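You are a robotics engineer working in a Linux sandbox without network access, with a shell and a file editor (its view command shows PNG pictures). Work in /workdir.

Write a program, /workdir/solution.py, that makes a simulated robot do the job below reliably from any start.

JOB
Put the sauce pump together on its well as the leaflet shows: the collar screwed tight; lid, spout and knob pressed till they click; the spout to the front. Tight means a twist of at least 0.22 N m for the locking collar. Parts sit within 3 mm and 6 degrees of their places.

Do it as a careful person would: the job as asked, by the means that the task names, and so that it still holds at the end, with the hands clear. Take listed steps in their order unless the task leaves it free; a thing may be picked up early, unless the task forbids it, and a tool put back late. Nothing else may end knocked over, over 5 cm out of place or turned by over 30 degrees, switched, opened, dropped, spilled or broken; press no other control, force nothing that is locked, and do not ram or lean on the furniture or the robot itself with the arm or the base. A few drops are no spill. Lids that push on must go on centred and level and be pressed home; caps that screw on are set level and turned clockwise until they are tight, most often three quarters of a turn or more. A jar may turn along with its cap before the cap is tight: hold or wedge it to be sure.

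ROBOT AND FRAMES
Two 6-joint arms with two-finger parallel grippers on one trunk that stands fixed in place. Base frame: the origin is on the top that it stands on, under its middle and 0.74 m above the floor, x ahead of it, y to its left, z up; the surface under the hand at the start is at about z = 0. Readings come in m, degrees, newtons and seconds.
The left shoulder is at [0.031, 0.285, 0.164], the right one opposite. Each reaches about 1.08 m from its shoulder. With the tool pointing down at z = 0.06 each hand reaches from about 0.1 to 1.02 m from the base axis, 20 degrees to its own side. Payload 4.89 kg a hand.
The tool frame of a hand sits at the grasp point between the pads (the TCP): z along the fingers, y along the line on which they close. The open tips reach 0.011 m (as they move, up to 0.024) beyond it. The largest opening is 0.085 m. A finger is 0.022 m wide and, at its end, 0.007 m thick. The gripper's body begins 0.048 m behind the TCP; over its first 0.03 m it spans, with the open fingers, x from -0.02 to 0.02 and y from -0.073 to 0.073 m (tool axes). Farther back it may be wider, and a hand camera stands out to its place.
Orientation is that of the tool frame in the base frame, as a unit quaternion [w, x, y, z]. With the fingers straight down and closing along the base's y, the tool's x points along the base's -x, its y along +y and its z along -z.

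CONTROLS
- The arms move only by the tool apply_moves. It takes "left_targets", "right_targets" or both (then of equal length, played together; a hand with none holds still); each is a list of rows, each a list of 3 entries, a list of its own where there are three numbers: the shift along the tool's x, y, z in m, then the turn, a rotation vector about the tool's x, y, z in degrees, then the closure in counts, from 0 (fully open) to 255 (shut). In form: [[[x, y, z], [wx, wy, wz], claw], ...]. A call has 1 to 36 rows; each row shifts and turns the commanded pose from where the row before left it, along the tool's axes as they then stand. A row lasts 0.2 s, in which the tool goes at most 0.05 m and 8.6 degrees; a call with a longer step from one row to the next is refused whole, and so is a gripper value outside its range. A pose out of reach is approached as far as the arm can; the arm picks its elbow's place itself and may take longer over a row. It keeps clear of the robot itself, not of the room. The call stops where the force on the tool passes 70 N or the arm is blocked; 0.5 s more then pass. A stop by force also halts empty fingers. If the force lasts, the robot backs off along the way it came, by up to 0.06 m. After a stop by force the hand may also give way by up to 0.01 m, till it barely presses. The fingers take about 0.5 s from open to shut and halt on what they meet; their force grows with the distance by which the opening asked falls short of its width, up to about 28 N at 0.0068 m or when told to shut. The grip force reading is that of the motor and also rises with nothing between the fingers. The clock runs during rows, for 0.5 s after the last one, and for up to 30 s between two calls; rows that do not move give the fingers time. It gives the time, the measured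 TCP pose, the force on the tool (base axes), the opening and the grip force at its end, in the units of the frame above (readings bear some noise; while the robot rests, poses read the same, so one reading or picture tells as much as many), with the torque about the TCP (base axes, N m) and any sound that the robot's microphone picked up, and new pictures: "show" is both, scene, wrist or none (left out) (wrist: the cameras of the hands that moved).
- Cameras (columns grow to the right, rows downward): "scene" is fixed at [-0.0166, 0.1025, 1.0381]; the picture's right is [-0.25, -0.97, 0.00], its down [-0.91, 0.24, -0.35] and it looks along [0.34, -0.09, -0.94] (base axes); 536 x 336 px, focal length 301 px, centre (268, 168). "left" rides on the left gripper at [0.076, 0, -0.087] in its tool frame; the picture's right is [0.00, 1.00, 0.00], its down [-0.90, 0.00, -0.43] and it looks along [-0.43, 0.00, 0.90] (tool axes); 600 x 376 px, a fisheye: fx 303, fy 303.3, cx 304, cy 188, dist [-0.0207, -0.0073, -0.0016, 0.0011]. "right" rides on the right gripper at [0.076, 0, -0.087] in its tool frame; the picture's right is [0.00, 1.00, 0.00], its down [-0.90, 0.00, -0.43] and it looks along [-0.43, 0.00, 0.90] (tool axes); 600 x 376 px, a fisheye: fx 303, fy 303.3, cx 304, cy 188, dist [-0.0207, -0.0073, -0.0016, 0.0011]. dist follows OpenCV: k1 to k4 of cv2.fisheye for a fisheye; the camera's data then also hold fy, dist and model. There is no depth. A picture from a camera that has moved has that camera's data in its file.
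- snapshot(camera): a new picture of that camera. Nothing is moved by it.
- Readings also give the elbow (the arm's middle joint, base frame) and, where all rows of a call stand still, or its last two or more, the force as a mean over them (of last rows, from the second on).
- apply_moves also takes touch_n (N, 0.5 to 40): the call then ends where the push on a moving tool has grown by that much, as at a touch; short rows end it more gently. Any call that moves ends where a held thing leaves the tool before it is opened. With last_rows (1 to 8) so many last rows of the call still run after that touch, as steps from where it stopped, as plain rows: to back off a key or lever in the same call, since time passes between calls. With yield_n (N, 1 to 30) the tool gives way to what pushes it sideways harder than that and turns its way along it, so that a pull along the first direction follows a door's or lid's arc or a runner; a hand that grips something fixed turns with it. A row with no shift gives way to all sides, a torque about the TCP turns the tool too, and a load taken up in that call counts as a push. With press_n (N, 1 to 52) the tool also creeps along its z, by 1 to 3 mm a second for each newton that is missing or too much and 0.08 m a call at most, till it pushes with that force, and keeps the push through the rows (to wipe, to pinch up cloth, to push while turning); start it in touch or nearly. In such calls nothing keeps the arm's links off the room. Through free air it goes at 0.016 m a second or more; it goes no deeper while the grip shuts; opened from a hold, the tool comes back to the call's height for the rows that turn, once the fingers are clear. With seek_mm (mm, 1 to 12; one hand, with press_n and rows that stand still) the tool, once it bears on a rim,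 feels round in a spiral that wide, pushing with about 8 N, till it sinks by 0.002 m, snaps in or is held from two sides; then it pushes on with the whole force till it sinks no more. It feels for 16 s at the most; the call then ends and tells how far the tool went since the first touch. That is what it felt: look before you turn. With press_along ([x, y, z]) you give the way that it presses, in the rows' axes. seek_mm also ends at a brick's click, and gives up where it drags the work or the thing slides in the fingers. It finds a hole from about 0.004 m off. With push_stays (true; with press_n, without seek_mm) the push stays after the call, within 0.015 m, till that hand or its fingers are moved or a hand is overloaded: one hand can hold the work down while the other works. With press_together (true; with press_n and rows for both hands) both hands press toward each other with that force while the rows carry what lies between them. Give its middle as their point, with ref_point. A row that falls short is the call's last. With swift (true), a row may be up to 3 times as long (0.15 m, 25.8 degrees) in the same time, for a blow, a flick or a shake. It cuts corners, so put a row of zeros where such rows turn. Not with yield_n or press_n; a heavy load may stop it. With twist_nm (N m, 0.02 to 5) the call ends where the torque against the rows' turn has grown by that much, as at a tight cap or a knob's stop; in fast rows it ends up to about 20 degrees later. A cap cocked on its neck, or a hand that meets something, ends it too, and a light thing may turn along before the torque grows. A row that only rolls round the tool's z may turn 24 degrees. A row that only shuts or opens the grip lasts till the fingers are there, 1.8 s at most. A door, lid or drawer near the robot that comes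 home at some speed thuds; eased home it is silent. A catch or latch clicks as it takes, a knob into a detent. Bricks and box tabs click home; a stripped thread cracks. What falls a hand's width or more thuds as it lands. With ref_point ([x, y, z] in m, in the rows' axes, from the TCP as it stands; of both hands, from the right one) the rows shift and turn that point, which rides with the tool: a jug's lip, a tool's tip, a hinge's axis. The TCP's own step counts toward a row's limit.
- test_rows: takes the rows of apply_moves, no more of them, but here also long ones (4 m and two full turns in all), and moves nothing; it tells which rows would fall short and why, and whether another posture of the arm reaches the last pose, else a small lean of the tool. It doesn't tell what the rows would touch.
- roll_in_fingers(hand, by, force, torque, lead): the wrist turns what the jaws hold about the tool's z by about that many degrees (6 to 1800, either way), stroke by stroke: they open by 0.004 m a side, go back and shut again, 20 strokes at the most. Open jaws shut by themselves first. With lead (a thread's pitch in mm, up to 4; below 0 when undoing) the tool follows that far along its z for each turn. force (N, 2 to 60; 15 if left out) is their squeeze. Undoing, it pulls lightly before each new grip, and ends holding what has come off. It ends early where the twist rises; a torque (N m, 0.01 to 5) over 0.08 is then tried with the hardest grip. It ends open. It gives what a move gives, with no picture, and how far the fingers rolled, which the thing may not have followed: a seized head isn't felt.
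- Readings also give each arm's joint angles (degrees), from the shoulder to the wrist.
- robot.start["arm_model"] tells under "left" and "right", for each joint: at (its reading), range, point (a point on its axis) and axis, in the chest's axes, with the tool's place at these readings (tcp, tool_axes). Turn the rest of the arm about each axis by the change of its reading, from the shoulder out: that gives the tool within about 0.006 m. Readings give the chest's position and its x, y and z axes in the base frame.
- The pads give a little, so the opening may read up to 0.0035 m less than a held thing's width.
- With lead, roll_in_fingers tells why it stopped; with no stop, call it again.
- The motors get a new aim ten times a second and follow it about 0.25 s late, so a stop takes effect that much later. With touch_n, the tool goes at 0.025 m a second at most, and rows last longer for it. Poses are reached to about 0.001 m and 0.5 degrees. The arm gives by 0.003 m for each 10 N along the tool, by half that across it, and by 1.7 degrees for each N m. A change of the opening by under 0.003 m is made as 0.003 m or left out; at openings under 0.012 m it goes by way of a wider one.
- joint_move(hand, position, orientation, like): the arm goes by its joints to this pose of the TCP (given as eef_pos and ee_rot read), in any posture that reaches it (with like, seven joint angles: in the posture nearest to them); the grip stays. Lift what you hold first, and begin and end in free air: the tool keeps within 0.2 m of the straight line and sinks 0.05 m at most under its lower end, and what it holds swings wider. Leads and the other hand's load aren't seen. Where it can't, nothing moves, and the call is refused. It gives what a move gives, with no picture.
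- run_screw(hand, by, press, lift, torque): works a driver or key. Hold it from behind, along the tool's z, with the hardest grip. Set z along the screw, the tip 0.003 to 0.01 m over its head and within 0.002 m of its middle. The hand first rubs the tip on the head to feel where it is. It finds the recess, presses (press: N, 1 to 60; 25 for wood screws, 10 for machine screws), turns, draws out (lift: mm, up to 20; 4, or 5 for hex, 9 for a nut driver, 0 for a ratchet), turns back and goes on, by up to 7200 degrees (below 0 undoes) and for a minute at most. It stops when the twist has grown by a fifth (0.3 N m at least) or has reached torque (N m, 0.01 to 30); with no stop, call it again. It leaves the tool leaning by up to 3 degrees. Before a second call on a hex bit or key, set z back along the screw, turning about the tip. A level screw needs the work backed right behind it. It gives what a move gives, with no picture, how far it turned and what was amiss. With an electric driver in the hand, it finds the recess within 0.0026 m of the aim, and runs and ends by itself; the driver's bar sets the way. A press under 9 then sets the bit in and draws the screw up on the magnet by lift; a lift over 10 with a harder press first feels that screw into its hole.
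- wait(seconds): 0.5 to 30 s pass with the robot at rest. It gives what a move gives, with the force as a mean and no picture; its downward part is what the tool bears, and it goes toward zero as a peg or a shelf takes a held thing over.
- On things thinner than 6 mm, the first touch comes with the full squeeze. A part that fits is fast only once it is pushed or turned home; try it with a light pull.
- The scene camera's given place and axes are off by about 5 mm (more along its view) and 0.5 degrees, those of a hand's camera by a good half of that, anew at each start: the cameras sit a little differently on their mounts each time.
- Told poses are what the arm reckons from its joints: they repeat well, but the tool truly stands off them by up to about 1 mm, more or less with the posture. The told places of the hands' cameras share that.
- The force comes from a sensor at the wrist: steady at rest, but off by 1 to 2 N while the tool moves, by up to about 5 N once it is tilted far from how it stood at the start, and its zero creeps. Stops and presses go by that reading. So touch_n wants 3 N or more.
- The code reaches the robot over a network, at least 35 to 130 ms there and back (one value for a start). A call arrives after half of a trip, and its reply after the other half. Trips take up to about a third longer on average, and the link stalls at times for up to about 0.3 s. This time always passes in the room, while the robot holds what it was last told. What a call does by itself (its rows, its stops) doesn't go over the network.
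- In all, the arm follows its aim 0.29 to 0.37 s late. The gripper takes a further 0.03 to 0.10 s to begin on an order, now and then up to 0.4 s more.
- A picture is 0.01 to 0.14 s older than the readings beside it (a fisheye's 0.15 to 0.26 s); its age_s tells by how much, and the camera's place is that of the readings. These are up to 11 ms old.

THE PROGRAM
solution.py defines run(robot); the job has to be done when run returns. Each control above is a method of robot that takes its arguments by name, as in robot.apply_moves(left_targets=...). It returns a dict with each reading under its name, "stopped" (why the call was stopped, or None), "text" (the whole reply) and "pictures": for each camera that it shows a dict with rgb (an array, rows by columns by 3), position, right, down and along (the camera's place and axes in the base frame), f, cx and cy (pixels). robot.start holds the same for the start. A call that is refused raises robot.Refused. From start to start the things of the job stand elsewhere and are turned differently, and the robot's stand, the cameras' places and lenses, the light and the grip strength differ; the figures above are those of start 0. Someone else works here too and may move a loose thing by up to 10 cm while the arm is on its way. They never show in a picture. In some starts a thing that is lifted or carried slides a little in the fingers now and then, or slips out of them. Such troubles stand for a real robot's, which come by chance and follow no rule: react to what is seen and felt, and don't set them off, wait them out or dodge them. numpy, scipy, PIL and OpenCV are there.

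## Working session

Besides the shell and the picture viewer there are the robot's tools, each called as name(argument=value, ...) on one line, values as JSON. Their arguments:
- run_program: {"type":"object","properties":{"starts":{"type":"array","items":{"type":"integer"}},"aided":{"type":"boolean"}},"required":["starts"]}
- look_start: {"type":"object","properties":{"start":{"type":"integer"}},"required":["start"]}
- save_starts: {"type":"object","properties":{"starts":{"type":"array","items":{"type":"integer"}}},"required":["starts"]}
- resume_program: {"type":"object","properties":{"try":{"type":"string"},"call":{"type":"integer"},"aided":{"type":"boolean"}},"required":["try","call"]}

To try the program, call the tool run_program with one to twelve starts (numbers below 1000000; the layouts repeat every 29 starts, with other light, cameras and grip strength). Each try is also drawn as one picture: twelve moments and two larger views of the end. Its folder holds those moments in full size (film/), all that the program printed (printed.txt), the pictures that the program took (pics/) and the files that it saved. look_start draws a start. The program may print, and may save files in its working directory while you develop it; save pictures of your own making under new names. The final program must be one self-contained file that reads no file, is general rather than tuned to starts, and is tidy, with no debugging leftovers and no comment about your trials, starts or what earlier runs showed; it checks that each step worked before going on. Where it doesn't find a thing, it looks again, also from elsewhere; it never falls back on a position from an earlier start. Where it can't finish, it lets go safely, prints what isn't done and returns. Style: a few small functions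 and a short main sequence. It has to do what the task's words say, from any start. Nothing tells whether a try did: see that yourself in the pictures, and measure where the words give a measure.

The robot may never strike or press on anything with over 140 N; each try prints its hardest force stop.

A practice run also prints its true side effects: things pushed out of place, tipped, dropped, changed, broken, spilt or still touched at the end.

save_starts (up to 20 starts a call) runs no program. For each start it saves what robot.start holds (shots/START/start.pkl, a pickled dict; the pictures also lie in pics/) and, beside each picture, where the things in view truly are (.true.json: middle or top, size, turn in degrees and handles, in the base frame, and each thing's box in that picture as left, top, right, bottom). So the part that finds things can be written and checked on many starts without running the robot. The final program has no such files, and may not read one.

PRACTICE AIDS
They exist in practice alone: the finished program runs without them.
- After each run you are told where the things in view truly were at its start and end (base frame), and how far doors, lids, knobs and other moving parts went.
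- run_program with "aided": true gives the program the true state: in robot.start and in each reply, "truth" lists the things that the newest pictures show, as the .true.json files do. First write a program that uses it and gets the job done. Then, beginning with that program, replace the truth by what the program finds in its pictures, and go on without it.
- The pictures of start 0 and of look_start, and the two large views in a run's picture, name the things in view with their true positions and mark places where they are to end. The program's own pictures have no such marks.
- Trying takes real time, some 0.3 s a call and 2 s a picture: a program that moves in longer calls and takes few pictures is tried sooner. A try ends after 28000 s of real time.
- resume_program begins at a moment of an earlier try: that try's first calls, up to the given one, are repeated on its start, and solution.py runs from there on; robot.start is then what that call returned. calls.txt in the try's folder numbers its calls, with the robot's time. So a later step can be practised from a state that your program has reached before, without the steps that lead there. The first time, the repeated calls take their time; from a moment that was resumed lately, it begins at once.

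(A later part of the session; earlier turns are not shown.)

```bash
cd /workdir && cat src/85_job.py; cat dev/rec.py; cat dev/build.py; cat dev/res.py
```

```text
# ---------------------------------------------------------------- the job

TIGHT = 0.42


def on_well(bench, height):
    return bench.places["well"] @ shift(z=height)


def stack_top(bench):
    return max(mapped(bench.places[name], KINDS[name].points)[:, 2].max() for name in ["well", *bench.fitted])


def press(arm, limit):
    """Push down in small steps until a click has been heard and the push is firm again, or the push reaches limit."""
    free = arm.read("force")[2]
    for _ in range(10):
        arm.rise(-0.0015)
        if arm.read("force")[2] - free > (10 if arm.clicked else limit):
            break


def reach_over(bench, tools, height, then=()):
    """Bring one of the arms to height above one of the hand poses, which must have room. Returns the arm and that pose."""
    options = [(effort(arm, joints_for(arm.side, tool)), arm, tool) for arm in bench.arms
               for tool in tools[room_for(arm, [tools, shift(z=height) @ tools], 0.05, bench.fitted) > 0.008]]
    for _, arm, tool in sorted(options, key=lambda option: option[0])[:10]:
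        if arm.travel(shift(z=height) @ tool, [tool, *then]):
            arm.glide(shift(z=height) @ tool)
            return arm, tool
    raise Trouble("neither hand can get over the pump")


def press_with_tips(bench, name):
    """Press a part home with the finger tips on its top."""
    solid, place = KINDS[name].shape[0], bench.places[name]
    opening = 0.006 if name == "knob" else KINDS[name].width - 0.012
    top = on_well(bench, (place @ solid.frame)[2, 3] + solid.half[2])
    arm, tool = reach_over(bench, top @ YAWS @ DOWN @ shift(z=-tip_reach(opening)), 0.03)
    arm.open_to(opening)
    arm.clicked = False
    arm.rise(-0.04, 0.003, touch_n=4)
    press(arm, 35)
    arm.rise(0.06)
    arm.open_to(WIDEST)


def inspect(bench, name):
    """Look at a part on the pump. Returns its pose as seen, and how sharply it showed."""
    kind, place = KINDS[name], bench.places[name]
    top = mapped(place, kind.points)[:, 2].max()
    views = look_at(bench, bench.arms, on_well(bench, top)[:3, 3], 0.15 + kind.size / 2, (55, 55))
    screens = [(KINDS[other].shape, bench.places[other]) for other in ["well", *bench.fitted] if other != name]
    guesses = [shift(z=height) @ place for height in (0, 0.005, 0.011, -0.006)]
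    guesses += [place @ turn(Z, yaw) for yaw in (8, -8, 16, -16, 24, -24) if name == "spout"]
    return best_fit(kind.shape, guesses, views, (0.002, 0.002, 0.003, 0.03, 0.03, 0.06), pose(position=kind.centre(place)), screens)


def check_seat(bench, name, height):
    """Make sure by looking that a part sits upright on the well's axis at that height."""
    place, sharpness = inspect(bench, name)
    seat = on_well(bench, height)
    off = place[:3, 3] - seat[:3, 3]
    if sharpness < 0.2:
        bench.lose(name, seat[:3, 3])
        raise Trouble(f"the {name} is not on the pump")
    if length(off[:2]) > 0.006 or not -0.006 < off[2] < 0.003 or tilt_of(place) > 7:
        bench.note(name, place)
        raise Trouble(f"the {name} does not sit in its place")
    bench.note(name, seat @ turn(Z, yaw_of(inverse(seat) @ place)))


def spout_swing(bench):
    """By how many degrees the spout points counterclockwise of the front, which is the side of the well that faces the robot."""
    return yaw_of(inverse(bench.places["well"] @ turn(Z, 180)) @ bench.places["spout"]) if "spout" in bench.fitted else 0


def true_up(bench):
    """The plunger has play: pinch the pump's top from two sides to stand it on the axis, and turn the spout to the front."""
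    width = KINDS["knob" if "knob" in bench.fitted else "plunger"].width
    tools = on_well(bench, stack_top(bench) - 0.013) @ YAWS @ DOWN @ shift(z=-tip_reach(width))
    arm, tool = reach_over(bench, tools, 0.04, then=tools[::3])
    swing = spout_swing(bench)
    arm.open_to(width + 0.018)
    arm.roll_to(-swing / 2)
    arm.glide(pose(arm.tool[:3, :3], tool[:3, 3] + 0.04 * Z))
    arm.glide(pose(arm.tool[:3, :3], tool[:3, 3]), 0.005, touch_n=6)
    for first in (True, False):
        arm.open_to(0)
        if abs(arm.opening - width) > 0.005:
            raise Trouble("the top of the pump is not between the fingers")
        if first and abs(swing) > 2:
            arm.roll_to(arm.roll + swing)
            bench.note("spout", bench.places["spout"] @ turn(Z, -swing))
        arm.open_to(width + 0.018)
        if first:
            arm.roll_to(arm.roll - np.copysign(90, swing))
            arm.glide(pose(arm.tool[:3, :3], tool[:3, 3]))
    arm.rise(0.05)
    arm.open_to(WIDEST)


def stem_offset(bench, views):
    """The spout's weight tips the plunger a little: how far its stem stands off the well's axis."""
    place, stem = bench.places["spout"], 0.043 * Z[None]
    screens = [(KINDS[arm.part].shape, arm.tool @ arm.held) for arm in bench.arms if arm.part]
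    guesses = [shift(x, y) @ place for x, y in ((0, 0), (0.003, 0), (-0.003, 0), (0, 0.003), (0, -0.003))]
    seen = best_fit(KINDS["spout"].shape[:2], guesses, views, (0.001, 0.001, 0.001, 0.025, 0.025, 0.001),
                    on_well(bench, 0.135), screens)[0]
    return (mapped(seen, stem) - mapped(place, stem))[0, :2]


def insert(bench, arm, targets):
    """Bring the held part down into its place."""
    height = stack_top(bench) + 0.014 - STEPS[arm.part].brought
    for doubt in (False, True):
        tool, views = hover(bench, arm, targets, height, doubt)
        off = stem_offset(bench, views) if arm.part == "knob" else np.zeros(2)
        if off.any():
            arm.glide(shift(*off, height) @ tool)
        arm.clicked = False
        if lower(arm, tool):
            if off.any():
                arm.glide(shift(*-off) @ arm.tool)
            return check_grip(arm)
        arm.rise(tool[2, 3] + height - arm.tool[2, 3])
    raise Trouble(f"the {arm.part} does not go in")


def fit_part(bench, name):
    """Take a part, put it in its place on the well, and see that it sits."""
    step = STEPS[name]
    if name in ("collar", "ring", "spout"):
        true_up(bench)
    targets = on_well(bench, step.brought) @ (YAWS[::6] if name == "lid" else YAWS)
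    arm = take(bench, name, targets)
    if arm is None:
        move_aside(bench, name)
        raise Trouble(f"the {name} had to be gripped anew")
    insert(bench, arm, targets)
    if step.clicks:
        press(arm, 24)
    let_go(bench, arm)
    seat = step.brought if name == "collar" else step.seat
    bench.note(name, shift(z=seat - bench.places[name][2, 3]) @ bench.places[name])
    if step.clicks and not arm.clicked:
        press_with_tips(bench, name)
    if name not in ("ball", "spring"):
        check_seat(bench, name, seat)
    bench.fitted.append(name)


def turn_collar(arm, **options):
    """Grip the collar, turn it clockwise as far as the wrist goes or until it is tight, and let go. Returns the last twist."""
    width = KINDS["collar"].width
    arm.roll_to(-155)
    slack = arm.read("torque")[2]
    arm.open_to(0)
    if abs(arm.opening - width) > 0.005:
        raise Trouble("the collar is not between the fingers")
    if arm.roll_to(140, twist_nm=0.3, **options)["stopped"]:
        for _ in range(8):
            arm.roll_to(arm.roll + 3)
            if arm.read("torque")[2] - slack > TIGHT:
                break
    twist = arm.read("torque")[2] - slack
    arm.open_to(width + 0.012)
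    return twist


def screw_collar(bench):
    """Screw the collar down, stroke by stroke, with the palm just over the plunger's rod."""
    tools = on_well(bench, stack_top(bench) - 0.0475) @ YAWS @ DOWN
    arm, tool = reach_over(bench, tools, 0.07, then=tools[::3])
    arm.open_to(KINDS["collar"].width + 0.012)
    arm.glide(tool, 0.005, touch_n=6)
    twist = turn_collar(arm, press_n=4)
    for _ in range(7):
        if twist < TIGHT:
            arm.glide(pose(arm.tool[:3, :3], tool[:3, 3]))
            twist = turn_collar(arm)
    arm.rise(0.075)
    arm.open_to(WIDEST)
    if twist < TIGHT:
        raise Trouble("the collar does not get tight")
    bench.note("collar", on_well(bench, STEPS["collar"].seat))
    check_seat(bench, "collar", STEPS["collar"].seat)


def aim_spout(bench):
    """Leave the pump upright with its spout to the front."""
    for _ in range(3):
        true_up(bench)
        check_seat(bench, "spout", STEPS["spout"].seat)
        if abs(spout_swing(bench)) < 3:
            return
    raise Trouble("the spout does not point to the front")


def empty_well(bench):
    for name in STEPS:
        if name in bench.places and inside_well(KINDS[name].centre(bench.places[name]), bench.places):
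            persist(bench, move_aside, name)


def run(robot):
    bench = Bench(robot)
    try:
        survey(bench, robot)
        empty_well(bench)
        for name in STEPS:
            persist(bench, fit_part, name)
            if name == "collar":
                persist(bench, screw_collar, tries=2)
        persist(bench, aim_spout, tries=2)
        print("The pump is put together.")
    except (Trouble, robot.Refused) as trouble:
        with contextlib.suppress(Trouble, robot.Refused):
            free_hands(bench)
        print(f"Not done: {trouble}. Still to fit: {', '.join(name for name in STEPS if name not in bench.fitted) or 'nothing'}.")


import pickle, time
np.set_printoptions(precision=4, suppress=True, linewidth=160)
REC = {"n": 0, "tag": "survey", "truth": None, "t0": time.time(), "calls": 0}
_log = open("log.txt", "w")
def note(*a):
    print(f"{time.time() - REC['t0']:5.0f}", *a, file=_log, flush=True)
def brief(T):
    return "None" if T is None else f"{(T[:3, 3] * 1000).round(1)} t{tilt_of(T):.1f} y{yaw_of(T):.0f}"
def true_of(name):
    for o in REC["truth"] or []:
        if o["name"].split()[-1].replace("head", "spout") == name:
            return f"TRUE {(np.array(o['centre']) * 1000).round()} t{o['tilt']} y{o['yaw']} foot {o['foot_top_z'][0]}"
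    return ""
_call = Arm.call
def call(self, control, **k):
    r = _call(self, control, **k)
    if r.get("truth"): REC["truth"] = r["truth"]
    REC["calls"] += 1
    if control != "snapshot":
        extra = [l for l in r['text'].split('\n') if not l.split(":")[0].strip().startswith(("left", "right", "time", "chest")) and l.strip()]
        note(f"  #{REC['calls']}", self.side[0], {a[:5]: (len(b) if a.endswith("targets") else np.round(b, 2).tolist()) for a, b in k.items()}, 'c', self.claw, 'tcp', (self.tool[:3, 3] * 1000).round(1), 'F', self.read('force').round(1),
             'Tz', self.read('torque').round(2)[2], 'o', round(self.opening * 1000, 1), 'q6', self.joints[5], '|', ' / '.join(extra)[:250])
    return r
Arm.call = call
_view = Bench.view
def view(self, arm, picture=None):
    REC["truth"] = None if picture is None else arm.reading.get("truth")
    v = _view(self, arm, picture)
    REC["n"] += 1
    d = dict(v.picture)
    d.update(hand=arm.side, truth=REC["truth"], tag=REC["tag"], mount=arm.mount, offset=arm.offset, places=dict(self.places), table=self.table, fitted=list(self.fitted), calls=REC["calls"],
             holds={a.side: (a.part, a.held) for a in self.arms}, state={k: x for k, x in arm.reading.items() if k.startswith(SIDES) and k not in SIDES or k == "time"})
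    d["rgb"] = cv2.imencode(".png", d["rgb"])[1]
    v.name = f"v{REC['n']:03d}_{REC['tag']}"; v.truth = REC["truth"]
    pickle.dump(d, open(v.name + ".pkl", "wb")); note("  view", v.name, arm.side)
    return v
Bench.view = view
def wrap(fname, after=None, tag=None):
    inner = globals()[fname]
    def outer(*a, **k):
        old = REC["tag"]
        if tag: REC["tag"] = tag(*a); note(">", fname, REC["tag"])
        try:
            r = inner(*a, **k)
        except Trouble as t:
            if not getattr(t, "told", 0): t.told = 1; note("TROUBLE", fname, t); print(f"T#{REC['calls']}", t)
            raise
        finally:
            REC["tag"] = old
        if after: after(r, *a, **k)
        return r
    globals()[fname] = outer
def save_state(bench, label):
    pickle.dump(dict(places=bench.places, obstacles=bench.obstacles, table=bench.table, fitted=bench.fitted, calls=REC["calls"], arms=[(a.mount, a.offset, a.claw, a.part, a.held, a.joints) for a in bench.arms]), open(f"state_{label}.pkl", "wb"))
    note("STATE", label, "call", REC["calls"])
def centre_text(name, T): return "None" if T is None else f"{(KINDS[name].centre(T) * 1000).round(1)} t{tilt_of(T):.1f} y{yaw_of(T):.0f}"
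wrap("find_all", lambda r, b, v: note("found", len(v), {k: round(float(x), 2) for k, x in r.items()}))
wrap("search", lambda r, name, views, *a, **k: REC["tag"] != "survey" and note("search", name, len(views), round(float(r[1]), 2), centre_text(name, r[0]), true_of(name)))
wrap("best_fit", lambda r, shape, g, views, *a, **k: REC["tag"] != "survey" and note("best_fit", len(views), brief(g[0]), "->", brief(r[0]), round(r[1], 2), [true_of(n) for n in KINDS if KINDS[n].shape is shape]))
wrap("survey", lambda r, b, robot: (save_state(b, "survey"), note([(a.mount[:3, 3], a.offset[:3, 3]) for a in b.arms], brief(b.places["well"]))))
wrap("plan_grip", lambda r, b, name, *a: note("plan", name, r and (r[0].side, "hand tilt", round(180 - tilt_of(r[1])), "held", brief(inverse(r[1]) @ b.places[name]), r[2])))
wrap("still_there", lambda r, b, name, *a: note("still_there", r, true_of(name)))
wrap("locate", tag=lambda b, name: "see_" + name)
wrap("measure_held", tag=lambda b, arm, *a: "held_" + arm.part)
wrap("inspect", tag=lambda b, name: "on_" + name)
wrap("lower", lambda r, arm, tool: note("lower", r, round((arm.tool[2, 3] - tool[2, 3]) * 1000, 1)))
wrap("fit_part", lambda r, b, name: save_state(b, name), tag=lambda b, name: name)
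wrap("move_aside", tag=lambda b, name: "aside_" + name)
wrap("screw_collar", lambda r, b: save_state(b, "screwed"), tag=lambda b: "screw")
wrap("press_with_tips", lambda r, b, name: print("tips", name), tag=lambda b, name: "tips")
wrap("true_up", tag=lambda b: "true")
wrap("aim_spout", tag=lambda b: "aim")
wrap("free_hands")
import sys,glob
# build.py [extra files...] : joins the numbered sources (and extras) into solution.py
files=sorted(glob.glob('/workdir/src/[0-9]*.py'))+sys.argv[1:]
open('/workdir/solution.py','w').write(''.join(open(f).read() for f in files))
import sys,os,pickle,subprocess
# res.py RUNDIR LABEL : builds a solution that goes on from a saved state
d,label=sys.argv[1:3]
path=f'/workdir/runs/{d}/state_{label}.pkl'
st=pickle.load(open(path,'rb'))
open('/workdir/tmp/resume_tail.py','w').write(f'''
_RES = pickle.loads({pickle.dumps(st)!r})
REC["calls"] = _RES["calls"]
def survey(bench, robot):
    bench.places.update(_RES["places"]); bench.obstacles.update(_RES["obstacles"]); bench.table = _RES["table"]; bench.fitted[:] = _RES["fitted"]
    for a, s in zip(bench.arms, _RES["arms"]):
        a.mount, a.offset, a.claw, a.part, a.held = s[:5]
    for n in bench.fitted:
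        p = bench.places[n]; h = STEPS[n].brought if n == "collar" and {label!r} == "collar" else STEPS[n].seat
        bench.note(n, shift(*(on_well(bench, h)[:3, 3] - p[:3, 3])) @ p)
    REC["tag"] = "resumed"
if _RES['fitted']:
    def empty_well(bench): pass
_fit_part = fit_part
def fit_part(bench, name):
    if name not in _RES["fitted"]: _fit_part(bench, name)
_screw = screw_collar
def screw_collar(bench):
    if {label!r} != "screwed" and "ring" not in _RES["fitted"]: _screw(bench)
''')
subprocess.run(['python3','/workdir/dev/build.py','/workdir/dev/rec.py','/workdir/tmp/resume_tail.py']+sys.argv[3:])
print('call',st['calls'],st['fitted'])
```

```bash
cd /workdir && for s in 2 3 5; do echo == $s; ls runs/032_start$s | tr '\n' ' ' | cut -c1-600; echo; tail -3 runs/032_start$s/log.txt | cut -c1-200; cat runs/032_start$s/printed.txt | tail -5; done; dmesg 2>/dev/null | tail -5; cat /sys/fs/cgroup/memory.events 2>/dev/null
```

```text
== 2
calls.txt film film.png log.txt pics printed.txt solution.py v001_survey.pkl v002_survey.pkl v003_survey.pkl v004_survey.pkl v005_survey.pkl v006_survey.pkl v007_survey.pkl v008_survey.pkl v009_survey.pkl v010_survey.pkl v011_survey.pkl v012_survey.pkl v013_survey.pkl v014_survey.pkl v015_survey.pkl v016_survey.pkl v017_survey.pkl v018_survey.pkl 

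  216   view v017_survey left
  227   #33 r {'right': 14} c 0 tcp [ 258.3 -652.6  308.1] F [ 0.5 -0.3 -0.2] Tz -0.02 o 85.0 q6 -109.1 | 
  229   view v018_survey right
== 3
calls.txt film film.png log.txt pics printed.txt solution.py v001_survey.pkl v002_survey.pkl v003_survey.pkl v004_survey.pkl v005_survey.pkl v006_survey.pkl v007_survey.pkl v008_survey.pkl v009_survey.pkl v010_survey.pkl v011_survey.pkl v012_survey.pkl v013_survey.pkl v014_survey.pkl v015_survey.pkl v016_survey.pkl v017_survey.pkl v018_survey.pkl 

  185   view v017_survey left
  193   #32 r {'right': 24} c 0 tcp [ 381.6 -488.3  339. ] F [-0.4 -0.1  0.2] Tz -0.01 o 85.0 q6 115.4 | head pan, tilt: [21.4, 61.8]
  195   view v018_survey right
== 5
calls.txt film film.png log.txt pics printed.txt solution.py v001_survey.pkl v002_survey.pkl v003_survey.pkl v004_survey.pkl v005_survey.pkl v006_survey.pkl v007_survey.pkl v008_survey.pkl v009_survey.pkl v010_survey.pkl v011_survey.pkl v012_survey.pkl v013_survey.pkl v014_survey.pkl v015_survey.pkl v016_survey.pkl v017_survey.pkl v018_survey.pkl 

  212   view v017_survey right
  222   #32 l {'left_': 7} c 0 tcp [231.5 563.9 351.1] F [0.8 0.3 0.2] Tz 0.01 o 85.0 q6 2.1 | head pan, tilt: [-2.2, 67.2]
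  224   view v018_survey left
```

```bash
cd /workdir && for s in 9 13 1; do echo == $s; awk '/> fit_part lid/,/STATE lid/' runs/032_start$s/log.txt | grep -v "  view" | tail -22 | cut -c1-230; done
```

```text
== 9
  553   #48 l {'left_': 36} c 0 tcp [409.2 306.5 207.7] F [0.3 1.5 1.7] Tz 0.0 o 85.0 q6 -113.6 | 
  558   #49 l {'left_': 12} c 0 tcp [361.4 202.  204. ] F [1.  1.5 1.5] Tz -0.01 o 85.0 q6 -150.0 | 
  560 best_fit 2 [308.1 149.1 112.3] t0.2 y-0 -> [307.9 148.7 111.9] t0.4 y0 0.59 ['TRUE [308. 149. 129.] t0 y0.0 foot 0.112']
  560 best_fit 2 [308.1 149.1 112.3] t0.2 y-0 -> [307.9 148.7 111.9] t0.4 y0 0.59 ['TRUE [308. 149. 129.] t0 y0.0 foot 0.112']
  565   #51 l {'left_': 12} c 0 tcp [439.6 285.3 366.7] F [ 0.  -0.7  0.2] Tz -0.03 o 85.0 q6 -150.0 | 
  567   #52 r {'right': 3} c 255 tcp [308.3 149.7 147.4] F [ 0.2  0.1 -2. ] Tz -0.01 o 42.5 q6 24.1 | 
  568   #53 r {'right': 3} c 255 tcp [309.2 149.6 147.9] F [-0.1  0.  -1.8] Tz -0.03 o 42.5 q6 24.5 | 
  571   #54 r {'right': 8, 'touch': 6} c 255 tcp [308.6 149.9 128.3] F [ 0.4 -0.1 -0.2] Tz -0.01 o 42.5 q6 24.5 | 
  571 lower True -0.6
  573   #55 r {'right': 3} c 255 tcp [308.6 149.9 128. ] F [ 0.2 -0.2  3.5] Tz -0.01 o 42.5 q6 24.5 | 
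  576   #56 r {'right': 3} c 255 tcp [308.7 150.  127.9] F [-0.2 -0.9  6.2] Tz -0.01 o 42.5 q6 24.5 | 
  577   #57 r {'right': 3} c 255 tcp [308.7 150.1 127.9] F [-0.7 -1.2  8.6] Tz -0.02 o 42.5 q6 24.6 | 
  579   #58 r {'right': 3} c 255 tcp [308.6 150.2 127.8] F [-1.6 -2.6 13. ] Tz -0.01 o 42.5 q6 24.6 | 
  580   #59 r {'right': 3} c 255 tcp [308.3 149.7 127.1] F [-3.1 -4.3 13.8] Tz 0.0 o 42.5 q6 24.5 | heard: snap
  582   #60 r {'right': 3} c 87 tcp [308.3 149.7 127.1] F [ 0.2  0.2 -0.4] Tz -0.03 o 56.0 q6 24.5 | 
  584   #61 r {'right': 8} c 87 tcp [309.1 148.8 199.7] F [ 1.  -0.3 -0.7] Tz -0.02 o 56.0 q6 24.3 | 
  586   #62 r {'right': 3} c 0 tcp [309.1 148.8 199.6] F [ 0.8 -0.3 -0.5] Tz -0.02 o 85.0 q6 24.3 | 
  586 > inspect on_lid
  591   #63 r {'right': 15} c 0 tcp [245.6 149.6 229.6] F [ 2.9  2.3 -1.3] Tz -0.27 o 85.0 q6 68.7 | 
  596   #65 l {'left_': 11} c 0 tcp [336.3 177.9 239.4] F [-0.4  0.3  1.2] Tz 0.0 o 85.0 q6 -133.4 | 
  598 best_fit 2 [308.  149.9  92. ] t0.2 y-0 -> [308.3 149.5  91.2] t0.2 y-0 0.53 ['TRUE [308. 150. 109.] t0 y0.0 foot 0.092']
  598 STATE lid call 66
== 13
  553   #49 l {'left_': 36} c 0 tcp [336.5  33.  203.5] F [ 1.5 -1.4  0. ] Tz -0.14 o 85.0 q6 -85.8 | 
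  555   #50 l {'left_': 3} c 0 tcp [325.9  22.  202.2] F [ 1.6 -1.8  0.4] Tz -0.14 o 85.0 q6 -88.3 | 
  557 best_fit 2 [307.4 -49.8 111.9] t0.4 y0 -> [308.6 -49.5 112.5] t0.9 y-0 0.54 ['TRUE [309. -50. 129.] t0 y180.0 foot 0.112']
  557 best_fit 2 [307.4 -49.8 111.9] t0.4 y0 -> [308.6 -49.5 112.6] t1.0 y-0 0.54 ['TRUE [309. -50. 129.] t0 y180.0 foot 0.112']
  562   #52 l {'left_': 11} c 0 tcp [393.  192.8 366.2] F [ 0.4  0.1 -0.7] Tz -0.02 o 85.0 q6 -88.4 | 
  563   #53 r {'right': 3} c 255 tcp [307.3 -50.  146.3] F [ 0.6  0.  -1.8] Tz 0.02 o 44.1 q6 -126.9 | 
  565   #54 r {'right': 3} c 255 tcp [307.5 -51.3 146.8] F [ 0.2  0.1 -1.4] Tz 0.03 o 44.1 q6 -127.8 | 
  568   #55 r {'right': 7, 'touch': 6} c 255 tcp [306.7 -50.9 128.2] F [-0.3  0.  -0.4] Tz 0.03 o 44.1 q6 -127.5 | stopped in row 7 (right hand): the force on the tool changed by as much as was asked; the commanded pose now lies o
  568 lower True 0.2
  570   #56 r {'right': 3} c 255 tcp [306.7 -50.7 127.8] F [0.2 0.2 3. ] Tz 0.02 o 44.1 q6 -127.4 | 
  572   #57 r {'right': 3} c 255 tcp [306.9 -50.6 127.8] F [-0.1  0.3  5.8] Tz 0.02 o 44.1 q6 -127.4 | 
  574   #58 r {'right': 3} c 255 tcp [307.  -50.5 127.4] F [-1.  -0.8 10.9] Tz 0.02 o 44.1 q6 -127.4 | 
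  575   #59 r {'right': 3} c 255 tcp [307.1 -50.3 127.3] F [-2.3 -1.4 13.7] Tz 0.02 o 44.1 q6 -127.4 | 
  577   #60 r {'right': 3} c 255 tcp [306.6 -50.1 126.7] F [-4.5 -2.1 15.2] Tz 0.05 o 44.1 q6 -127.3 | heard: snap
  580   #61 r {'right': 3} c 87 tcp [306.7 -50.1 126.7] F [ 0.4 -0.7  0.2] Tz 0.03 o 56.4 q6 -127.3 | 
  582   #62 r {'right': 8} c 87 tcp [307.1 -52.  200.5] F [ 0.2 -0.1  0.2] Tz 0.0 o 56.4 q6 -127.6 | 
  583   #63 r {'right': 3} c 0 tcp [307.2 -52.  200.4] F [0.4 0.1 0.5] Tz 0.0 o 85.0 q6 -127.6 | 
  583 > inspect on_lid
  588   #64 r {'right': 11} c 0 tcp [352.5 -94.2 228.8] F [-0.8  0.5 -1.1] Tz 0.01 o 85.0 q6 -130.5 | 
  594   #66 l {'left_': 10} c 0 tcp [324.   10.5 228.7] F [ 1.3 -1.8  0.6] Tz -0.12 o 85.0 q6 -82.1 | 
  595 best_fit 2 [307.6 -49.2  92. ] t0.2 y0 -> [307.7 -49.8  90.9] t0.2 y0 0.53 ['TRUE [308. -50. 109.] t0 y-180.0 foot 0.092']
  595 STATE lid call 67
== 1
  539 > measure_held held_lid
  549   #50 l {'left_': 22} c 0 tcp [309.7 260.  222. ] F [ 1.9 -2.3 -0.9] Tz -0.19 o 85.0 q6 -136.3 | head pan, tilt: [11.5, 65.9]
  551 best_fit 2 [308.  149.4 111.9] t0.1 y-0 -> [308.5 150.  111.7] t0.5 y0 0.53 ['TRUE [308. 150. 128.] t0 y-90.0 foot 0.112']
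  552 best_fit 2 [308.  149.4 111.9] t0.1 y-0 -> [308.5 150.  111.8] t0.6 y0 0.53 ['TRUE [308. 150. 128.] t0 y-90.0 foot 0.112']
  554   #52 r {'right': 3} c 255 tcp [308.9 148.2 147.5] F [ 0.   0.1 -1.8] Tz -0.01 o 44.1 q6 -80.7 | head pan, tilt: [11.5, 65.9]
  556   #53 r {'right': 3} c 255 tcp [307.5 148.9 146.8] F [ 0.2 -0.1 -1.6] Tz -0.01 o 44.1 q6 -80.6 | head pan, tilt: [11.5, 65.9]
  559   #54 r {'right': 7, 'touch': 6} c 255 tcp [307.7 149.2 128.9] F [1.4 0.5 0.5] Tz 0.0 o 44.1 q6 -80.6 | head pan, tilt: [11.5, 65.9]
  559 lower True 0.1
  561   #55 r {'right': 3} c 255 tcp [307.9 149.4 128.7] F [0.5 0.  4.6] Tz 0.0 o 44.1 q6 -80.6 | head pan, tilt: [11.5, 65.9]
  563   #56 r {'right': 3} c 255 tcp [307.9 149.5 128.6] F [ 0.1 -0.7  6.9] Tz -0.01 o 44.1 q6 -80.6 | head pan, tilt: [11.5, 65.9]
  565   #57 r {'right': 3} c 255 tcp [308.  149.7 128.6] F [ 0.  -1.1  9.5] Tz 0.0 o 44.1 q6 -80.6 | head pan, tilt: [11.5, 65.9]
  567   #58 r {'right': 3} c 255 tcp [308.2 150.1 128.5] F [-0.6 -2.3 13.6] Tz 0.0 o 44.1 q6 -80.6 | head pan, tilt: [11.5, 65.9]
  569   #59 r {'right': 3} c 255 tcp [308.1 149.9 128.2] F [ 0.4 -0.2 15.2] Tz -0.01 o 44.1 q6 -80.6 | head pan, tilt: [11.5, 65.9]
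  571   #60 r {'right': 3} c 255 tcp [308.3 149.4 127.3] F [ 1.1 -3.7 17. ] Tz 0.0 o 44.1 q6 -80.6 | head pan, tilt: [11.5, 65.9] / heard: snap
  574   #61 r {'right': 3} c 87 tcp [308.3 149.4 127.3] F [ 0.  -0.4  0.2] Tz 0.01 o 56.6 q6 -80.6 | head pan, tilt: [11.5, 65.9]
  577   #62 r {'right': 8} c 87 tcp [308.1 148.7 198.7] F [0.4 0.2 0. ] Tz -0.02 o 56.6 q6 -80.6 | head pan, tilt: [11.5, 65.9]
  578   #63 r {'right': 3} c 0 tcp [308.  148.7 198.7] F [-0.1  0.3  0. ] Tz -0.03 o 85.0 q6 -80.6 | head pan, tilt: [11.5, 65.9]
  578 > inspect on_lid
  582   #64 r {'right': 9} c 0 tcp [352.5 105.7 228.9] F [0.9 0.4 0. ] Tz 0.02 o 85.0 q6 -105.4 | head pan, tilt: [11.5, 65.9]
  588   #66 l {'left_': 4} c 0 tcp [307.8 211.2 228.1] F [ 1.3 -2.2 -1.1] Tz -0.13 o 85.0 q6 -113.8 | head pan, tilt: [11.5, 65.9]
  590 best_fit 2 [308.6 150.5  92. ] t0.2 y-0 -> [308.4 149.7  91.2] t0.2 y-0 0.52 ['TRUE [308. 150. 109.] t0 y-90.0 foot 0.092']
  590 STATE lid call 67
```

```bash
cd /workdir && cat dev/tr.py; python3 dev/tr.py 032_start9 lid,collar,barrel,well 2>&1 | awk 'NR%3==0' | cut -c1-230 | tail -32
```

```text
import pickle,glob,sys
for f in sorted(glob.glob(f'/workdir/runs/{sys.argv[1]}/v*.pkl')):
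    d=pickle.load(open(f,'rb'))
    if len(sys.argv)>3 and not int(sys.argv[3])<=d['calls']<=int(sys.argv[4]): continue
    r=[(o['name'].split()[-1][:4],[round(1000*c) for c in o['centre']],o['tilt'],round(o['yaw']),[round(1000*c) for c in o['foot_top_z']]) for o in d['truth'] or [] if o['name'].split()[-1] in sys.argv[2].split(',')]
    if r: print(f.split('/')[-1][:-4], d['calls'], str(r).replace("'",""))
v003_survey 2 [(barr, [243, 264, 48], 0, 148, [0, 95]), (lid, [404, -60, 17], 0, -4, [0, 33]), (coll, [436, 165, 13], 0, -133, [0, 25])]
v006_survey 9 [(barr, [243, 264, 48], 0, 148, [0, 95]), (lid, [404, -60, 17], 0, -4, [0, 33]), (coll, [436, 165, 13], 0, -133, [0, 25])]
v009_survey 15 [(barr, [243, 264, 48], 0, 148, [0, 95]), (lid, [404, -60, 17], 0, -4, [0, 33]), (coll, [436, 165, 13], 0, -133, [0, 25])]
v012_survey 22 [(barr, [243, 264, 48], 0, 148, [0, 95]), (lid, [404, -60, 17], 0, -4, [0, 33]), (coll, [436, 165, 13], 0, -133, [0, 25])]
v015_survey 28 [(barr, [243, 264, 48], 0, 148, [0, 95]), (lid, [404, -60, 17], 0, -4, [0, 33]), (coll, [436, 165, 13], 0, -133, [0, 25])]
v018_survey 34 [(barr, [243, 264, 48], 0, 148, [0, 95]), (lid, [404, -60, 17], 0, -4, [0, 33]), (coll, [436, 165, 13], 0, -133, [0, 25])]
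v021_lid 40 [(barr, [243, 264, 48], 0, 148, [0, 95]), (lid, [404, -60, 17], 0, -4, [0, 33]), (coll, [436, 165, 13], 0, -133, [0, 25])]
v024_on_lid 64 [(barr, [243, 264, 48], 0, 148, [0, 95]), (lid, [308, 150, 109], 0, 0, [92, 125]), (coll, [436, 165, 13], 0, -133, [0, 25])]
v027_see_barrel 71 [(barr, [243, 264, 48], 0, 148, [0, 95]), (lid, [308, 150, 109], 0, 0, [92, 125]), (coll, [436, 165, 13], 0, -133, [0, 25])]
v030_held_barrel 82 [(barr, [309, 150, 186], 0, 133, [138, 233]), (lid, [308, 150, 109], 0, 0, [92, 125]), (coll, [436, 165, 13], 0, -133, [0, 25])]
v033_see_ball 95 [(barr, [307, 150, 88], 0, 133, [40, 135]), (lid, [308, 150, 109], 0, 0, [92, 125]), (coll, [436, 165, 13], 0, -133, [0, 25])]
v036_held_ball 107 [(barr, [307, 150, 88], 0, 133, [40, 135]), (lid, [308, 150, 109], 0, 0, [92, 125]), (coll, [436, 165, 13], 0, -133, [0, 25])]
v039_see_spring 120 [(barr, [308, 150, 88], 0, 133, [40, 135]), (lid, [308, 150, 109], 0, 0, [92, 125]), (coll, [436, 165, 13], 0, -133, [0, 25])]
v042_see_spring 134 [(barr, [308, 150, 88], 0, 133, [40, 135]), (lid, [308, 150, 109], 0, 0, [92, 125]), (coll, [436, 165, 13], 0, -133, [0, 25])]
v045_held_spring 146 [(barr, [308, 150, 88], 0, 133, [40, 135]), (lid, [308, 150, 109], 0, 0, [92, 125]), (coll, [436, 165, 13], 0, -133, [0, 25])]
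v048_see_plunger 160 [(barr, [308, 150, 88], 0, 133, [40, 135]), (lid, [308, 150, 109], 0, 0, [92, 125]), (coll, [436, 165, 13], 0, -133, [0, 25])]
v051_held_plunger 172 [(barr, [308, 150, 88], 0, 133, [40, 135]), (lid, [308, 150, 109], 0, 0, [92, 125]), (coll, [436, 165, 13], 0, -133, [0, 25])]
v054_see_collar 201 [(barr, [307, 150, 88], 0, 133, [40, 135]), (lid, [308, 150, 109], 0, 0, [92, 125]), (coll, [436, 165, 13], 0, -133, [0, 25])]
v057_held_collar 212 [(barr, [307, 150, 88], 0, 133, [40, 135]), (lid, [308, 150, 109], 0, 0, [92, 125]), (coll, [308, 150, 230], 0, -132, [218, 243])]
v060_on_collar 224 [(barr, [307, 150, 88], 0, 133, [40, 135]), (lid, [308, 150, 109], 0, 0, [92, 125]), (coll, [308, 150, 137], 0, -131, [124, 149])]
v063_see_ring 273 [(barr, [307, 150, 89], 0, 132, [41, 136]), (lid, [308, 150, 110], 0, -1, [93, 126]), (coll, [308, 150, 129], 0, -148, [116, 141])]
v066_held_ring 284 [(barr, [307, 150, 89], 0, 132, [41, 136]), (lid, [308, 150, 110], 0, -1, [93, 126]), (coll, [308, 150, 129], 0, -148, [116, 141])]
v069_on_ring 297 [(barr, [307, 150, 89], 0, 132, [41, 136]), (lid, [308, 150, 110], 0, -1, [93, 126]), (coll, [308, 150, 129], 0, -148, [116, 141])]
v072_spout 319 [(barr, [307, 150, 89], 0, 132, [41, 136]), (lid, [308, 150, 110], 0, -1, [93, 126]), (coll, [308, 150, 129], 0, -148, [116, 141])]
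v075_on_spout 347 [(barr, [307, 150, 89], 0, 132, [41, 136]), (lid, [308, 150, 110], 0, -1, [93, 126]), (coll, [308, 150, 129], 0, -148, [116, 141])]
v078_see_knob 353 [(barr, [307, 150, 89], 0, 132, [41, 136]), (lid, [308, 150, 110], 0, -1, [93, 126]), (coll, [308, 150, 129], 0, -148, [116, 141])]
v081_held_knob 365 [(barr, [307, 150, 89], 0, 132, [41, 136]), (lid, [308, 150, 110], 0, -1, [93, 126]), (coll, [308, 150, 129], 0, -148, [116, 141])]
v084_on_spout 400 [(barr, [307, 150, 89], 0, 132, [41, 136]), (lid, [308, 150, 110], 0, -1, [93, 126]), (coll, [308, 150, 129], 0, -148, [116, 141])]
```

```bash
cd /workdir && for s in 9 13 12; do echo == $s; awk '/> screw_collar/,/STATE screwed/' runs/032_start$s/log.txt | grep -v "  view" | cut -c1-250; done
```

```text
== 9
 1135 > screw_collar screw
 1138   #225 l {'left_': 9} c 0 tcp [188.2 247.5 357. ] F [-0.6  0.   0.1] Tz -0.05 o 84.8 q6 -6.8 | 
 1142   #226 r {'right': 10} c 0 tcp [308.3 149.8 226.3] F [-0.6 -0.3 -0.8] Tz -0.02 o 85.0 q6 -110.9 | 
 1143   #227 r {'right': 3} c 0 tcp [308.3 149.8 226.3] F [-0.3 -0.1 -0.2] Tz -0.01 o 85.0 q6 -110.7 | 
 1144   #228 r {'right': 3} c 64 tcp [308.2 149.6 226. ] F [-0.4 -0.5 -0.2] Tz -0.04 o 64.5 q6 -110.7 | 
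 1148   #229 r {'right': 16, 'touch': 6} c 64 tcp [308.3 149.5 156.2] F [-0.4 -0.5 -0.4] Tz -0.02 o 64.5 q6 -110.7 | 
 1150   #230 r {'right': 5} c 64 tcp [308.3 149.5 156.2] F [-0.4 -0.3 -0.3] Tz 0.0 o 64.5 q6 -155.4 | 
 1153   #231 r {'right': 3} c 255 tcp [308.2 149.7 156.6] F [-0.4 -0.5  2. ] Tz 0.0 o 52.7 q6 -155.4 | 
 1175   #232 r {'right': 22, 'twist': 0.3, 'press': 4} c 255 tcp [308.1 149.9 154.3] F [-0.8 -1.4  5. ] Tz 0.06 o 52.7 q6 140.4 | 
 1180   #233 r {'right': 3} c 64 tcp [308.1 149.9 154.8] F [-0.2 -0.2  0.9] Tz -0.04 o 63.5 q6 140.4 | 
 1183   #234 r {'right': 3} c 64 tcp [308.2 149.2 154.8] F [-0.2  0.   1.9] Tz -0.02 o 63.5 q6 140.3 | 
 1196   #235 r {'right': 22} c 64 tcp [308.9 149.7 154.6] F [-1.   0.2  2.7] Tz -0.04 o 63.5 q6 -155.4 | 
 1201   #236 r {'right': 3} c 255 tcp [308.5 150.  155. ] F [-0.5  3.4  2.9] Tz 0.01 o 52.5 q6 -155.4 | 
 1221   #237 r {'right': 22, 'twist': 0.3} c 255 tcp [308.1 149.5 154.4] F [-1.   0.3  2.2] Tz 0.07 o 51.5 q6 140.2 | 
 1225   #238 r {'right': 3} c 64 tcp [308.  148.7 155. ] F [-0.3  0.1  2.6] Tz -0.04 o 63.5 q6 140.5 | 
 1227   #239 r {'right': 3} c 64 tcp [308.  149.8 155. ] F [ 0.1 -0.1 -0.2] Tz -0.03 o 63.5 q6 140.2 | 
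 1233   #240 r {'right': 22} c 64 tcp [308.9 149.9 154.9] F [-0.5  0.1 -0.3] Tz -0.04 o 63.5 q6 -155.2 | 
 1236   #241 r {'right': 3} c 255 tcp [308.9 150.  155.1] F [ 0.  -0.1 -0.9] Tz -0.02 o 51.5 q6 -155.2 | 
 1267   #242 r {'right': 22, 'twist': 0.3} c 255 tcp [308.1 150.3 154.4] F [-3.8 -0.5 -0.7] Tz 0.08 o 51.2 q6 140.5 | 
 1273   #243 r {'right': 3} c 64 tcp [309.1 150.2 156. ] F [ 0.4 -0.1  1.9] Tz -0.03 o 63.5 q6 140.1 | heard: pop
 1277   #244 r {'right': 3} c 64 tcp [308.4 149.2 155.8] F [0.5 0.4 2.4] Tz -0.03 o 63.5 q6 140.1 | 
 1298   #245 r {'right': 22} c 64 tcp [307.5 149.2 156. ] F [ 0.3 -0.8  2.4] Tz -0.03 o 63.5 q6 -155.1 | 
 1303   #246 r {'right': 3} c 255 tcp [307.4 149.4 156.4] F [-0.1 -1.   4.3] Tz -0.01 o 52.5 q6 -155.1 | 
 1318   #247 r {'right': 22, 'twist': 0.3} c 255 tcp [308.3 149.7 155.9] F [-1.9  0.3  1.1] Tz -0.37 o 51.5 q6 50.3 | stopped in row 15 (right hand): the torque grew by the amount asked; the commanded pose is now the measured one
 1321   #248 r {'right': 3} c 255 tcp [308.3 149.7 156. ] F [-0.1 -0.3 -0.6] Tz 0.3 o 51.5 q6 52.1 | 
 1324   #249 r {'right': 3} c 255 tcp [308.3 149.7 156. ] F [-0.2 -1.3  1.3] Tz 0.9 o 51.5 q6 53.9 | 
 1325   #250 r {'right': 3} c 64 tcp [308.3 149.7 156. ] F [-1.1 -0.4 -0.4] Tz -0.03 o 64.5 q6 55.5 | heard: snap
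 1327   #251 r {'right': 7} c 64 tcp [308.1 149.5 230.4] F [ 0.3 -0.5 -1. ] Tz -0.04 o 64.5 q6 55.5 | 
 1328   #252 r {'right': 3} c 0 tcp [308.1 149.5 230.3] F [ 0.2 -0.4 -1.1] Tz -0.03 o 85.0 q6 55.5 | 
 1328 > inspect on_collar
 1334   #253 r {'right': 29} c 0 tcp [279.2 141.8 220.7] F [ 2.9  2.8 -0.8] Tz -0.23 o 85.0 q6 45.6 | 
 1343   #255 l {'left_': 32} c 0 tcp [336.8 157.3 221.1] F [ 0.3 -0.3  1.4] Tz -0.06 o 84.8 q6 -158.8 | 
 1344 best_fit 2 [308.2 149.6 115. ] t0.0 y-0 -> [308.6 149.6 115.4] t1.0 y-0 0.55 ['TRUE [308. 150. 129.] t0 y-148.0 foot 0.116']
 1344 STATE screwed call 256
== 13
 1072 > screw_collar screw
 1076   #211 r {'right': 12} c 0 tcp [509.6  -5.4 399.6] F [ 0.1  0.3 -0.2] Tz 0.01 o 85.0 q6 -167.2 | 
 1079   #212 l {'left_': 9} c 0 tcp [308.8 -49.3 226.4] F [-0.1  0.3 -0.6] Tz -0.02 o 85.0 q6 77.4 | 
 1080   #213 l {'left_': 3} c 0 tcp [308.  -49.8 225.4] F [-0.2  0.5 -0.5] Tz 0.0 o 85.0 q6 77.8 | 
 1082   #214 l {'left_': 3} c 64 tcp [308.  -49.8 225.4] F [-0.2  0.2 -0.6] Tz -0.01 o 64.4 q6 77.8 | 
 1086   #215 l {'left_': 16, 'touch': 6} c 64 tcp [307.8 -50.1 155.8] F [-0.3 -0.1 -0.2] Tz 0.0 o 64.4 q6 77.7 | 
 1089   #216 l {'left_': 8} c 64 tcp [307.9 -50.2 155.7] F [-0.3  0.1 -0.2] Tz 0.0 o 64.4 q6 154.9 | 
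 1092   #217 l {'left_': 3} c 255 tcp [306.8 -50.3 156.2] F [-3.9 -0.2  0.2] Tz 0.01 o 52.8 q6 154.9 | 
 1118   #218 l {'left_': 22, 'twist': 0.3, 'press': 4} c 255 tcp [306.7 -51.1 154.1] F [-5.9 -4.9  2.5] Tz 0.12 o 52.8 q6 -139.5 | 
 1123   #219 l {'left_': 3} c 64 tcp [306.7 -51.2 154.6] F [0.2 0.  1.5] Tz -0.01 o 64.0 q6 -139.5 | 
 1126   #220 l {'left_': 3} c 64 tcp [309.1 -48.2 154.8] F [-0.4  0.   0.2] Tz -0.02 o 64.0 q6 -139.9 | 
 1138   #221 l {'left_': 22} c 64 tcp [308.8 -48.1 154.7] F [-0.3  0.2 -0.7] Tz 0.0 o 64.0 q6 154.8 | 
 1141   #222 l {'left_': 3} c 255 tcp [306.6 -48.9 154.9] F [-9.3 -1.1  3.2] Tz 0.0 o 52.8 q6 154.7 | 
 1172   #223 l {'left_': 22, 'twist': 0.3} c 255 tcp [305.6 -50.9 154.3] F [-11.   -9.4  -0.4] Tz 0.04 o 52.8 q6 -139.3 | 
 1178   #224 l {'left_': 3} c 64 tcp [305.6 -50.9 154.8] F [0.2 0.5 1.3] Tz -0.02 o 63.6 q6 -139.3 | 
 1180   #225 l {'left_': 3} c 64 tcp [311.4 -46.8 155.1] F [-0.4  0.1 -0.4] Tz -0.03 o 63.6 q6 -140.0 | 
 1187   #226 l {'left_': 22} c 64 tcp [311.4 -46.5 155.1] F [-1.3  0.2 -0.4] Tz -0.04 o 63.6 q6 154.8 | 
 1192   #227 l {'left_': 3} c 255 tcp [306.7 -48.6 157.6] F [-14.8  -4.5   5.9] Tz -0.06 o 52.8 q6 154.8 | 
 1207   #228 l {'left_': 22, 'twist': 0.3} c 255 tcp [306.  -50.6 154.8] F [-18.5 -13.4  -0.4] Tz -0.03 o 52.4 q6 -140.1 | 
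 1211   #229 l {'left_': 3} c 64 tcp [306.  -50.7 154.8] F [ 0.1  0.3 -0.7] Tz -0.02 o 63.6 q6 -140.1 | 
 1214   #230 l {'left_': 3} c 64 tcp [312.9 -46.1 156.8] F [-1.1 -1.6 -0.8] Tz -0.02 o 63.6 q6 -140.1 | 
 1223   #231 l {'left_': 22} c 64 tcp [312.  -46.6 156.4] F [-4.7 -0.5 -1.6] Tz -0.07 o 64.0 q6 155.1 | 
 1227   #232 l {'left_': 3} c 255 tcp [307.  -49.6 158.5] F [-20.8  -9.7   5.1] Tz -0.03 o 51.1 q6 155.5 | 
 1246   #233 l {'left_': 22, 'twist': 0.3} c 255 tcp [306.2 -50.8 155.9] F [-20.6 -16.3  -0.6] Tz 0.01 o 51.1 q6 -139.8 | 
 1251   #234 l {'left_': 3} c 64 tcp [306.2 -50.9 155.8] F [ 0.1  0.8 -0.5] Tz 0.0 o 64.4 q6 -139.6 | 
 1253   #235 l {'left_': 3} c 64 tcp [314.2 -45.1 156.6] F [-1.7 -2.1 -0.4] Tz -0.02 o 64.4 q6 -140.9 | 
 1265   #236 l {'left_': 22} c 64 tcp [312.6 -44.3 156.4] F [-8.8  0.   0.5] Tz -0.1 o 65.2 q6 155.1 | 
 1270   #237 l {'left_': 3} c 255 tcp [306.2 -46.5 159.1] F [-30.8  -4.2   6.5] Tz -0.13 o 51.1 q6 155.0 | 
 1295   #238 l {'left_': 22, 'twist': 0.3} c 255 tcp [307.4 -47.9 160.5] F [-25.5 -10.6  10.2] Tz -0.04 o 51.1 q6 -139.7 | heard: pop
 1301   #239 l {'left_': 3} c 64 tcp [307.  -48.6 160.2] F [ 0.1  0.3 -0.4] Tz -0.02 o 64.0 q6 -139.4 | 
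 1304   #240 l {'left_': 3} c 64 tcp [315.6 -46.2 155.6] F [-2.8 -0.1  7.4] Tz -0.02 o 64.0 q6 -140.0 | 
 1319   #241 l {'left_': 22} c 64 tcp [314.6 -47.1 156.9] F [-8.  -2.4 10.5] Tz -0.05 o 64.0 q6 155.3 | 
 1323   #242 l {'left_': 3} c 255 tcp [309.6 -48.6 156.9] F [-21.8  -9.   11. ] Tz -0.01 o 52.8 q6 154.8 | 
 1337   #243 l {'left_': 22, 'twist': 0.3} c 255 tcp [309.8 -50.4 156.5] F [-3.  -2.4  1.1] Tz -0.28 o 52.8 q6 -9.5 | stopped in row 12 (left hand): the torque grew by the amount asked; the commanded pose is now the measured one
 1340   #244 l {'left_': 3} c 255 tcp [309.8 -50.4 156.6] F [-3.5 -3.1 -0.3] Tz 0.28 o 52.8 q6 -11.3 | 
 1344   #245 l {'left_': 3} c 255 tcp [309.7 -50.4 156.6] F [-3.7 -4.2  0.4] Tz 0.42 o 52.8 q6 -14.0 | 
 1347   #246 l {'left_': 3} c 64 tcp [309.5 -50.5 156.4] F [ 0.1  0.4 -0.2] Tz -0.01 o 64.4 q6 -13.9 | 
 1349   #247 l {'left_': 7} c 64 tcp [310.4 -49.4 231.6] F [ 0.1  0.1 -0.7] Tz -0.02 o 64.4 q6 -15.2 | 
 1350   #248 l {'left_': 3} c 0 tcp [310.4 -49.4 231.6] F [ 0.4  0.1 -0.8] Tz -0.01 o 85.0 q6 -15.2 | 
 1350 > inspect on_collar
 1353   #249 l {'left_': 9} c 0 tcp [286.9 -28.5 220.9] F [ 1.  -0.4 -1.2] Tz -0.01 o 85.0 q6 3.1 | 
 1359   #251 r {'right': 15} c 0 tcp [329.5 -71.3 221. ] F [-0.6  0.5 -0.3] Tz 0.03 o 85.0 q6 -126.6 | 
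 1361 best_fit 2 [307.9 -49.6 115. ] t0.0 y0 -> [307.8 -49.4 115.5] t0.5 y-0 0.55 ['TRUE [308. -50. 129.] t0 y110.0 foot 0.116']
 1361 STATE screwed call 252
== 12
 1004 > screw_collar screw
 1007   #207 r {'right': 10} c 0 tcp [ 138.8 -219.3  356.7] F [ 1.2 -0.4 -0.9] Tz -0.01 o 85.0 q6 -30.2 | 
 1010   #208 l {'left_': 10} c 0 tcp [307.6 -49.7 226.5] F [ 0.7 -0.3  0.8] Tz 0.01 o 85.0 q6 -87.8 | 
 1011   #209 l {'left_': 3} c 0 tcp [308.8 -50.1 225.4] F [0.5 0.1 0.9] Tz 0.02 o 85.0 q6 -87.8 | 
 1013   #210 l {'left_': 3} c 64 tcp [308.7 -50.1 225.4] F [0.3 0.3 1.1] Tz 0.02 o 64.0 q6 -87.8 | 
 1018   #211 l {'left_': 16, 'touch': 6} c 64 tcp [308.8 -50.6 155.8] F [ 0.5 -0.6  1.4] Tz 0.01 o 64.0 q6 -87.8 | 
 1024   #212 l {'left_': 19} c 64 tcp [308.8 -50.5 155.8] F [0.7 0.5 0.7] Tz 0.01 o 64.0 q6 155.5 | 
 1028   #213 l {'left_': 3} c 255 tcp [307.7 -50.5 155.9] F [-2.6 -2.   1.2] Tz 0.01 o 52.8 q6 155.4 | 
 1060   #214 l {'left_': 22, 'twist': 0.3, 'press': 4} c 255 tcp [308.3 -50.1 155.4] F [-0.8  0.3  3.8] Tz 0.08 o 52.8 q6 -140.0 | 
 1064   #215 l {'left_': 3} c 64 tcp [308.5 -50.3 155.8] F [0.2 0.1 4. ] Tz 0.01 o 64.0 q6 -140.2 | 
 1067   #216 l {'left_': 3} c 64 tcp [308.8 -49.6 155.7] F [ 0.1 -0.3  3.5] Tz 0.0 o 64.0 q6 -140.3 | 
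 1081   #217 l {'left_': 22} c 64 tcp [308.3 -49.4 155.8] F [ 0.9 -0.2  4.4] Tz 0.0 o 64.0 q6 155.6 | 
 1086   #218 l {'left_': 3} c 255 tcp [307.7 -49.9 155.8] F [-3.1 -1.5  4.9] Tz -0.02 o 52.8 q6 155.7 | 
 1112   #219 l {'left_': 22, 'twist': 0.3} c 255 tcp [307.7 -50.1 155.3] F [-3.2 -2.2  5. ] Tz 0.11 o 52.8 q6 -140.1 | 
 1118   #220 l {'left_': 3} c 64 tcp [307.7 -50.1 155.6] F [1.3 0.2 2. ] Tz 0.0 o 64.0 q6 -140.1 | 
 1121   #221 l {'left_': 3} c 64 tcp [308.8 -49.7 155.9] F [-0.4 -0.2  3.3] Tz 0.0 o 64.0 q6 -140.7 | 
 1134   #222 l {'left_': 22} c 64 tcp [308.7 -49.4 156. ] F [ 0.3 -0.9  4.2] Tz 0.01 o 64.0 q6 155.5 | 
 1138   #223 l {'left_': 3} c 255 tcp [307.7 -49.8 156.1] F [-3.1 -1.3  4.3] Tz 0.03 o 52.4 q6 155.6 | 
 1165   #224 l {'left_': 22, 'twist': 0.3} c 255 tcp [307.7 -50.  155.4] F [-3.3 -2.8  2.3] Tz 0.13 o 51.6 q6 -139.8 | 
 1172   #225 l {'left_': 3} c 64 tcp [307.7 -50.1 155.7] F [ 0.7 -0.4  2.2] Tz 0.0 o 64.0 q6 -139.8 | 
 1177   #226 l {'left_': 3} c 64 tcp [309.2 -48.6 156.1] F [-0.2 -0.9  1.9] Tz 0.01 o 64.0 q6 -140.5 | 
 1191   #227 l {'left_': 22} c 64 tcp [309.4 -48.7 155.8] F [ 0.4 -0.3  0.7] Tz 0.01 o 64.0 q6 155.4 | 
 1197   #228 l {'left_': 3} c 255 tcp [307.4 -49.5 156.8] F [-6.2  0.9  4.2] Tz 0.02 o 51.6 q6 155.3 | 
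 1213   #229 l {'left_': 22, 'twist': 0.3} c 255 tcp [307.7 -49.7 155.8] F [0.9 2.  2. ] Tz -0.56 o 51.2 q6 -53.5 | stopped in row 15 (left hand): the torque grew by the amount asked; the commanded pose is now the measured one
 1218   #230 l {'left_': 3} c 255 tcp [307.6 -49.9 155.8] F [2.1 2.  0.8] Tz 0.56 o 51.2 q6 -53.7 | 
 1221   #231 l {'left_': 3} c 64 tcp [307.6 -49.9 155.7] F [ 1.2 -0.2  0.4] Tz 0.0 o 63.6 q6 -54.8 | 
 1223   #232 l {'left_': 7} c 64 tcp [307.4 -50.  230.3] F [ 0.8 -0.4  1. ] Tz -0.01 o 63.6 q6 -54.7 | 
 1224   #233 l {'left_': 3} c 0 tcp [307.4 -50.  230.3] F [ 0.9 -0.4  0.8] Tz -0.01 o 85.0 q6 -54.7 | 
 1224 > inspect on_collar
 1230   #234 l {'left_': 16} c 0 tcp [329.8 -28.6 221.6] F [-1.  -1.6  0.4] Tz -0.01 o 85.0 q6 -112.9 | 
 1235   #236 r {'right': 10} c 0 tcp [286.7 -70.9 221.8] F [ 0.3 -0.1  1.6] Tz 0.01 o 84.8 q6 -8.5 | 
 1237 best_fit 2 [308.2 -49.8 115. ] t0.0 y-0 -> [307.5 -50.7 114.4] t1.2 y-0 0.55 ['TRUE [308. -50. 127.] t0 y169.0 foot 0.115']
 1237 STATE screwed call 237
```

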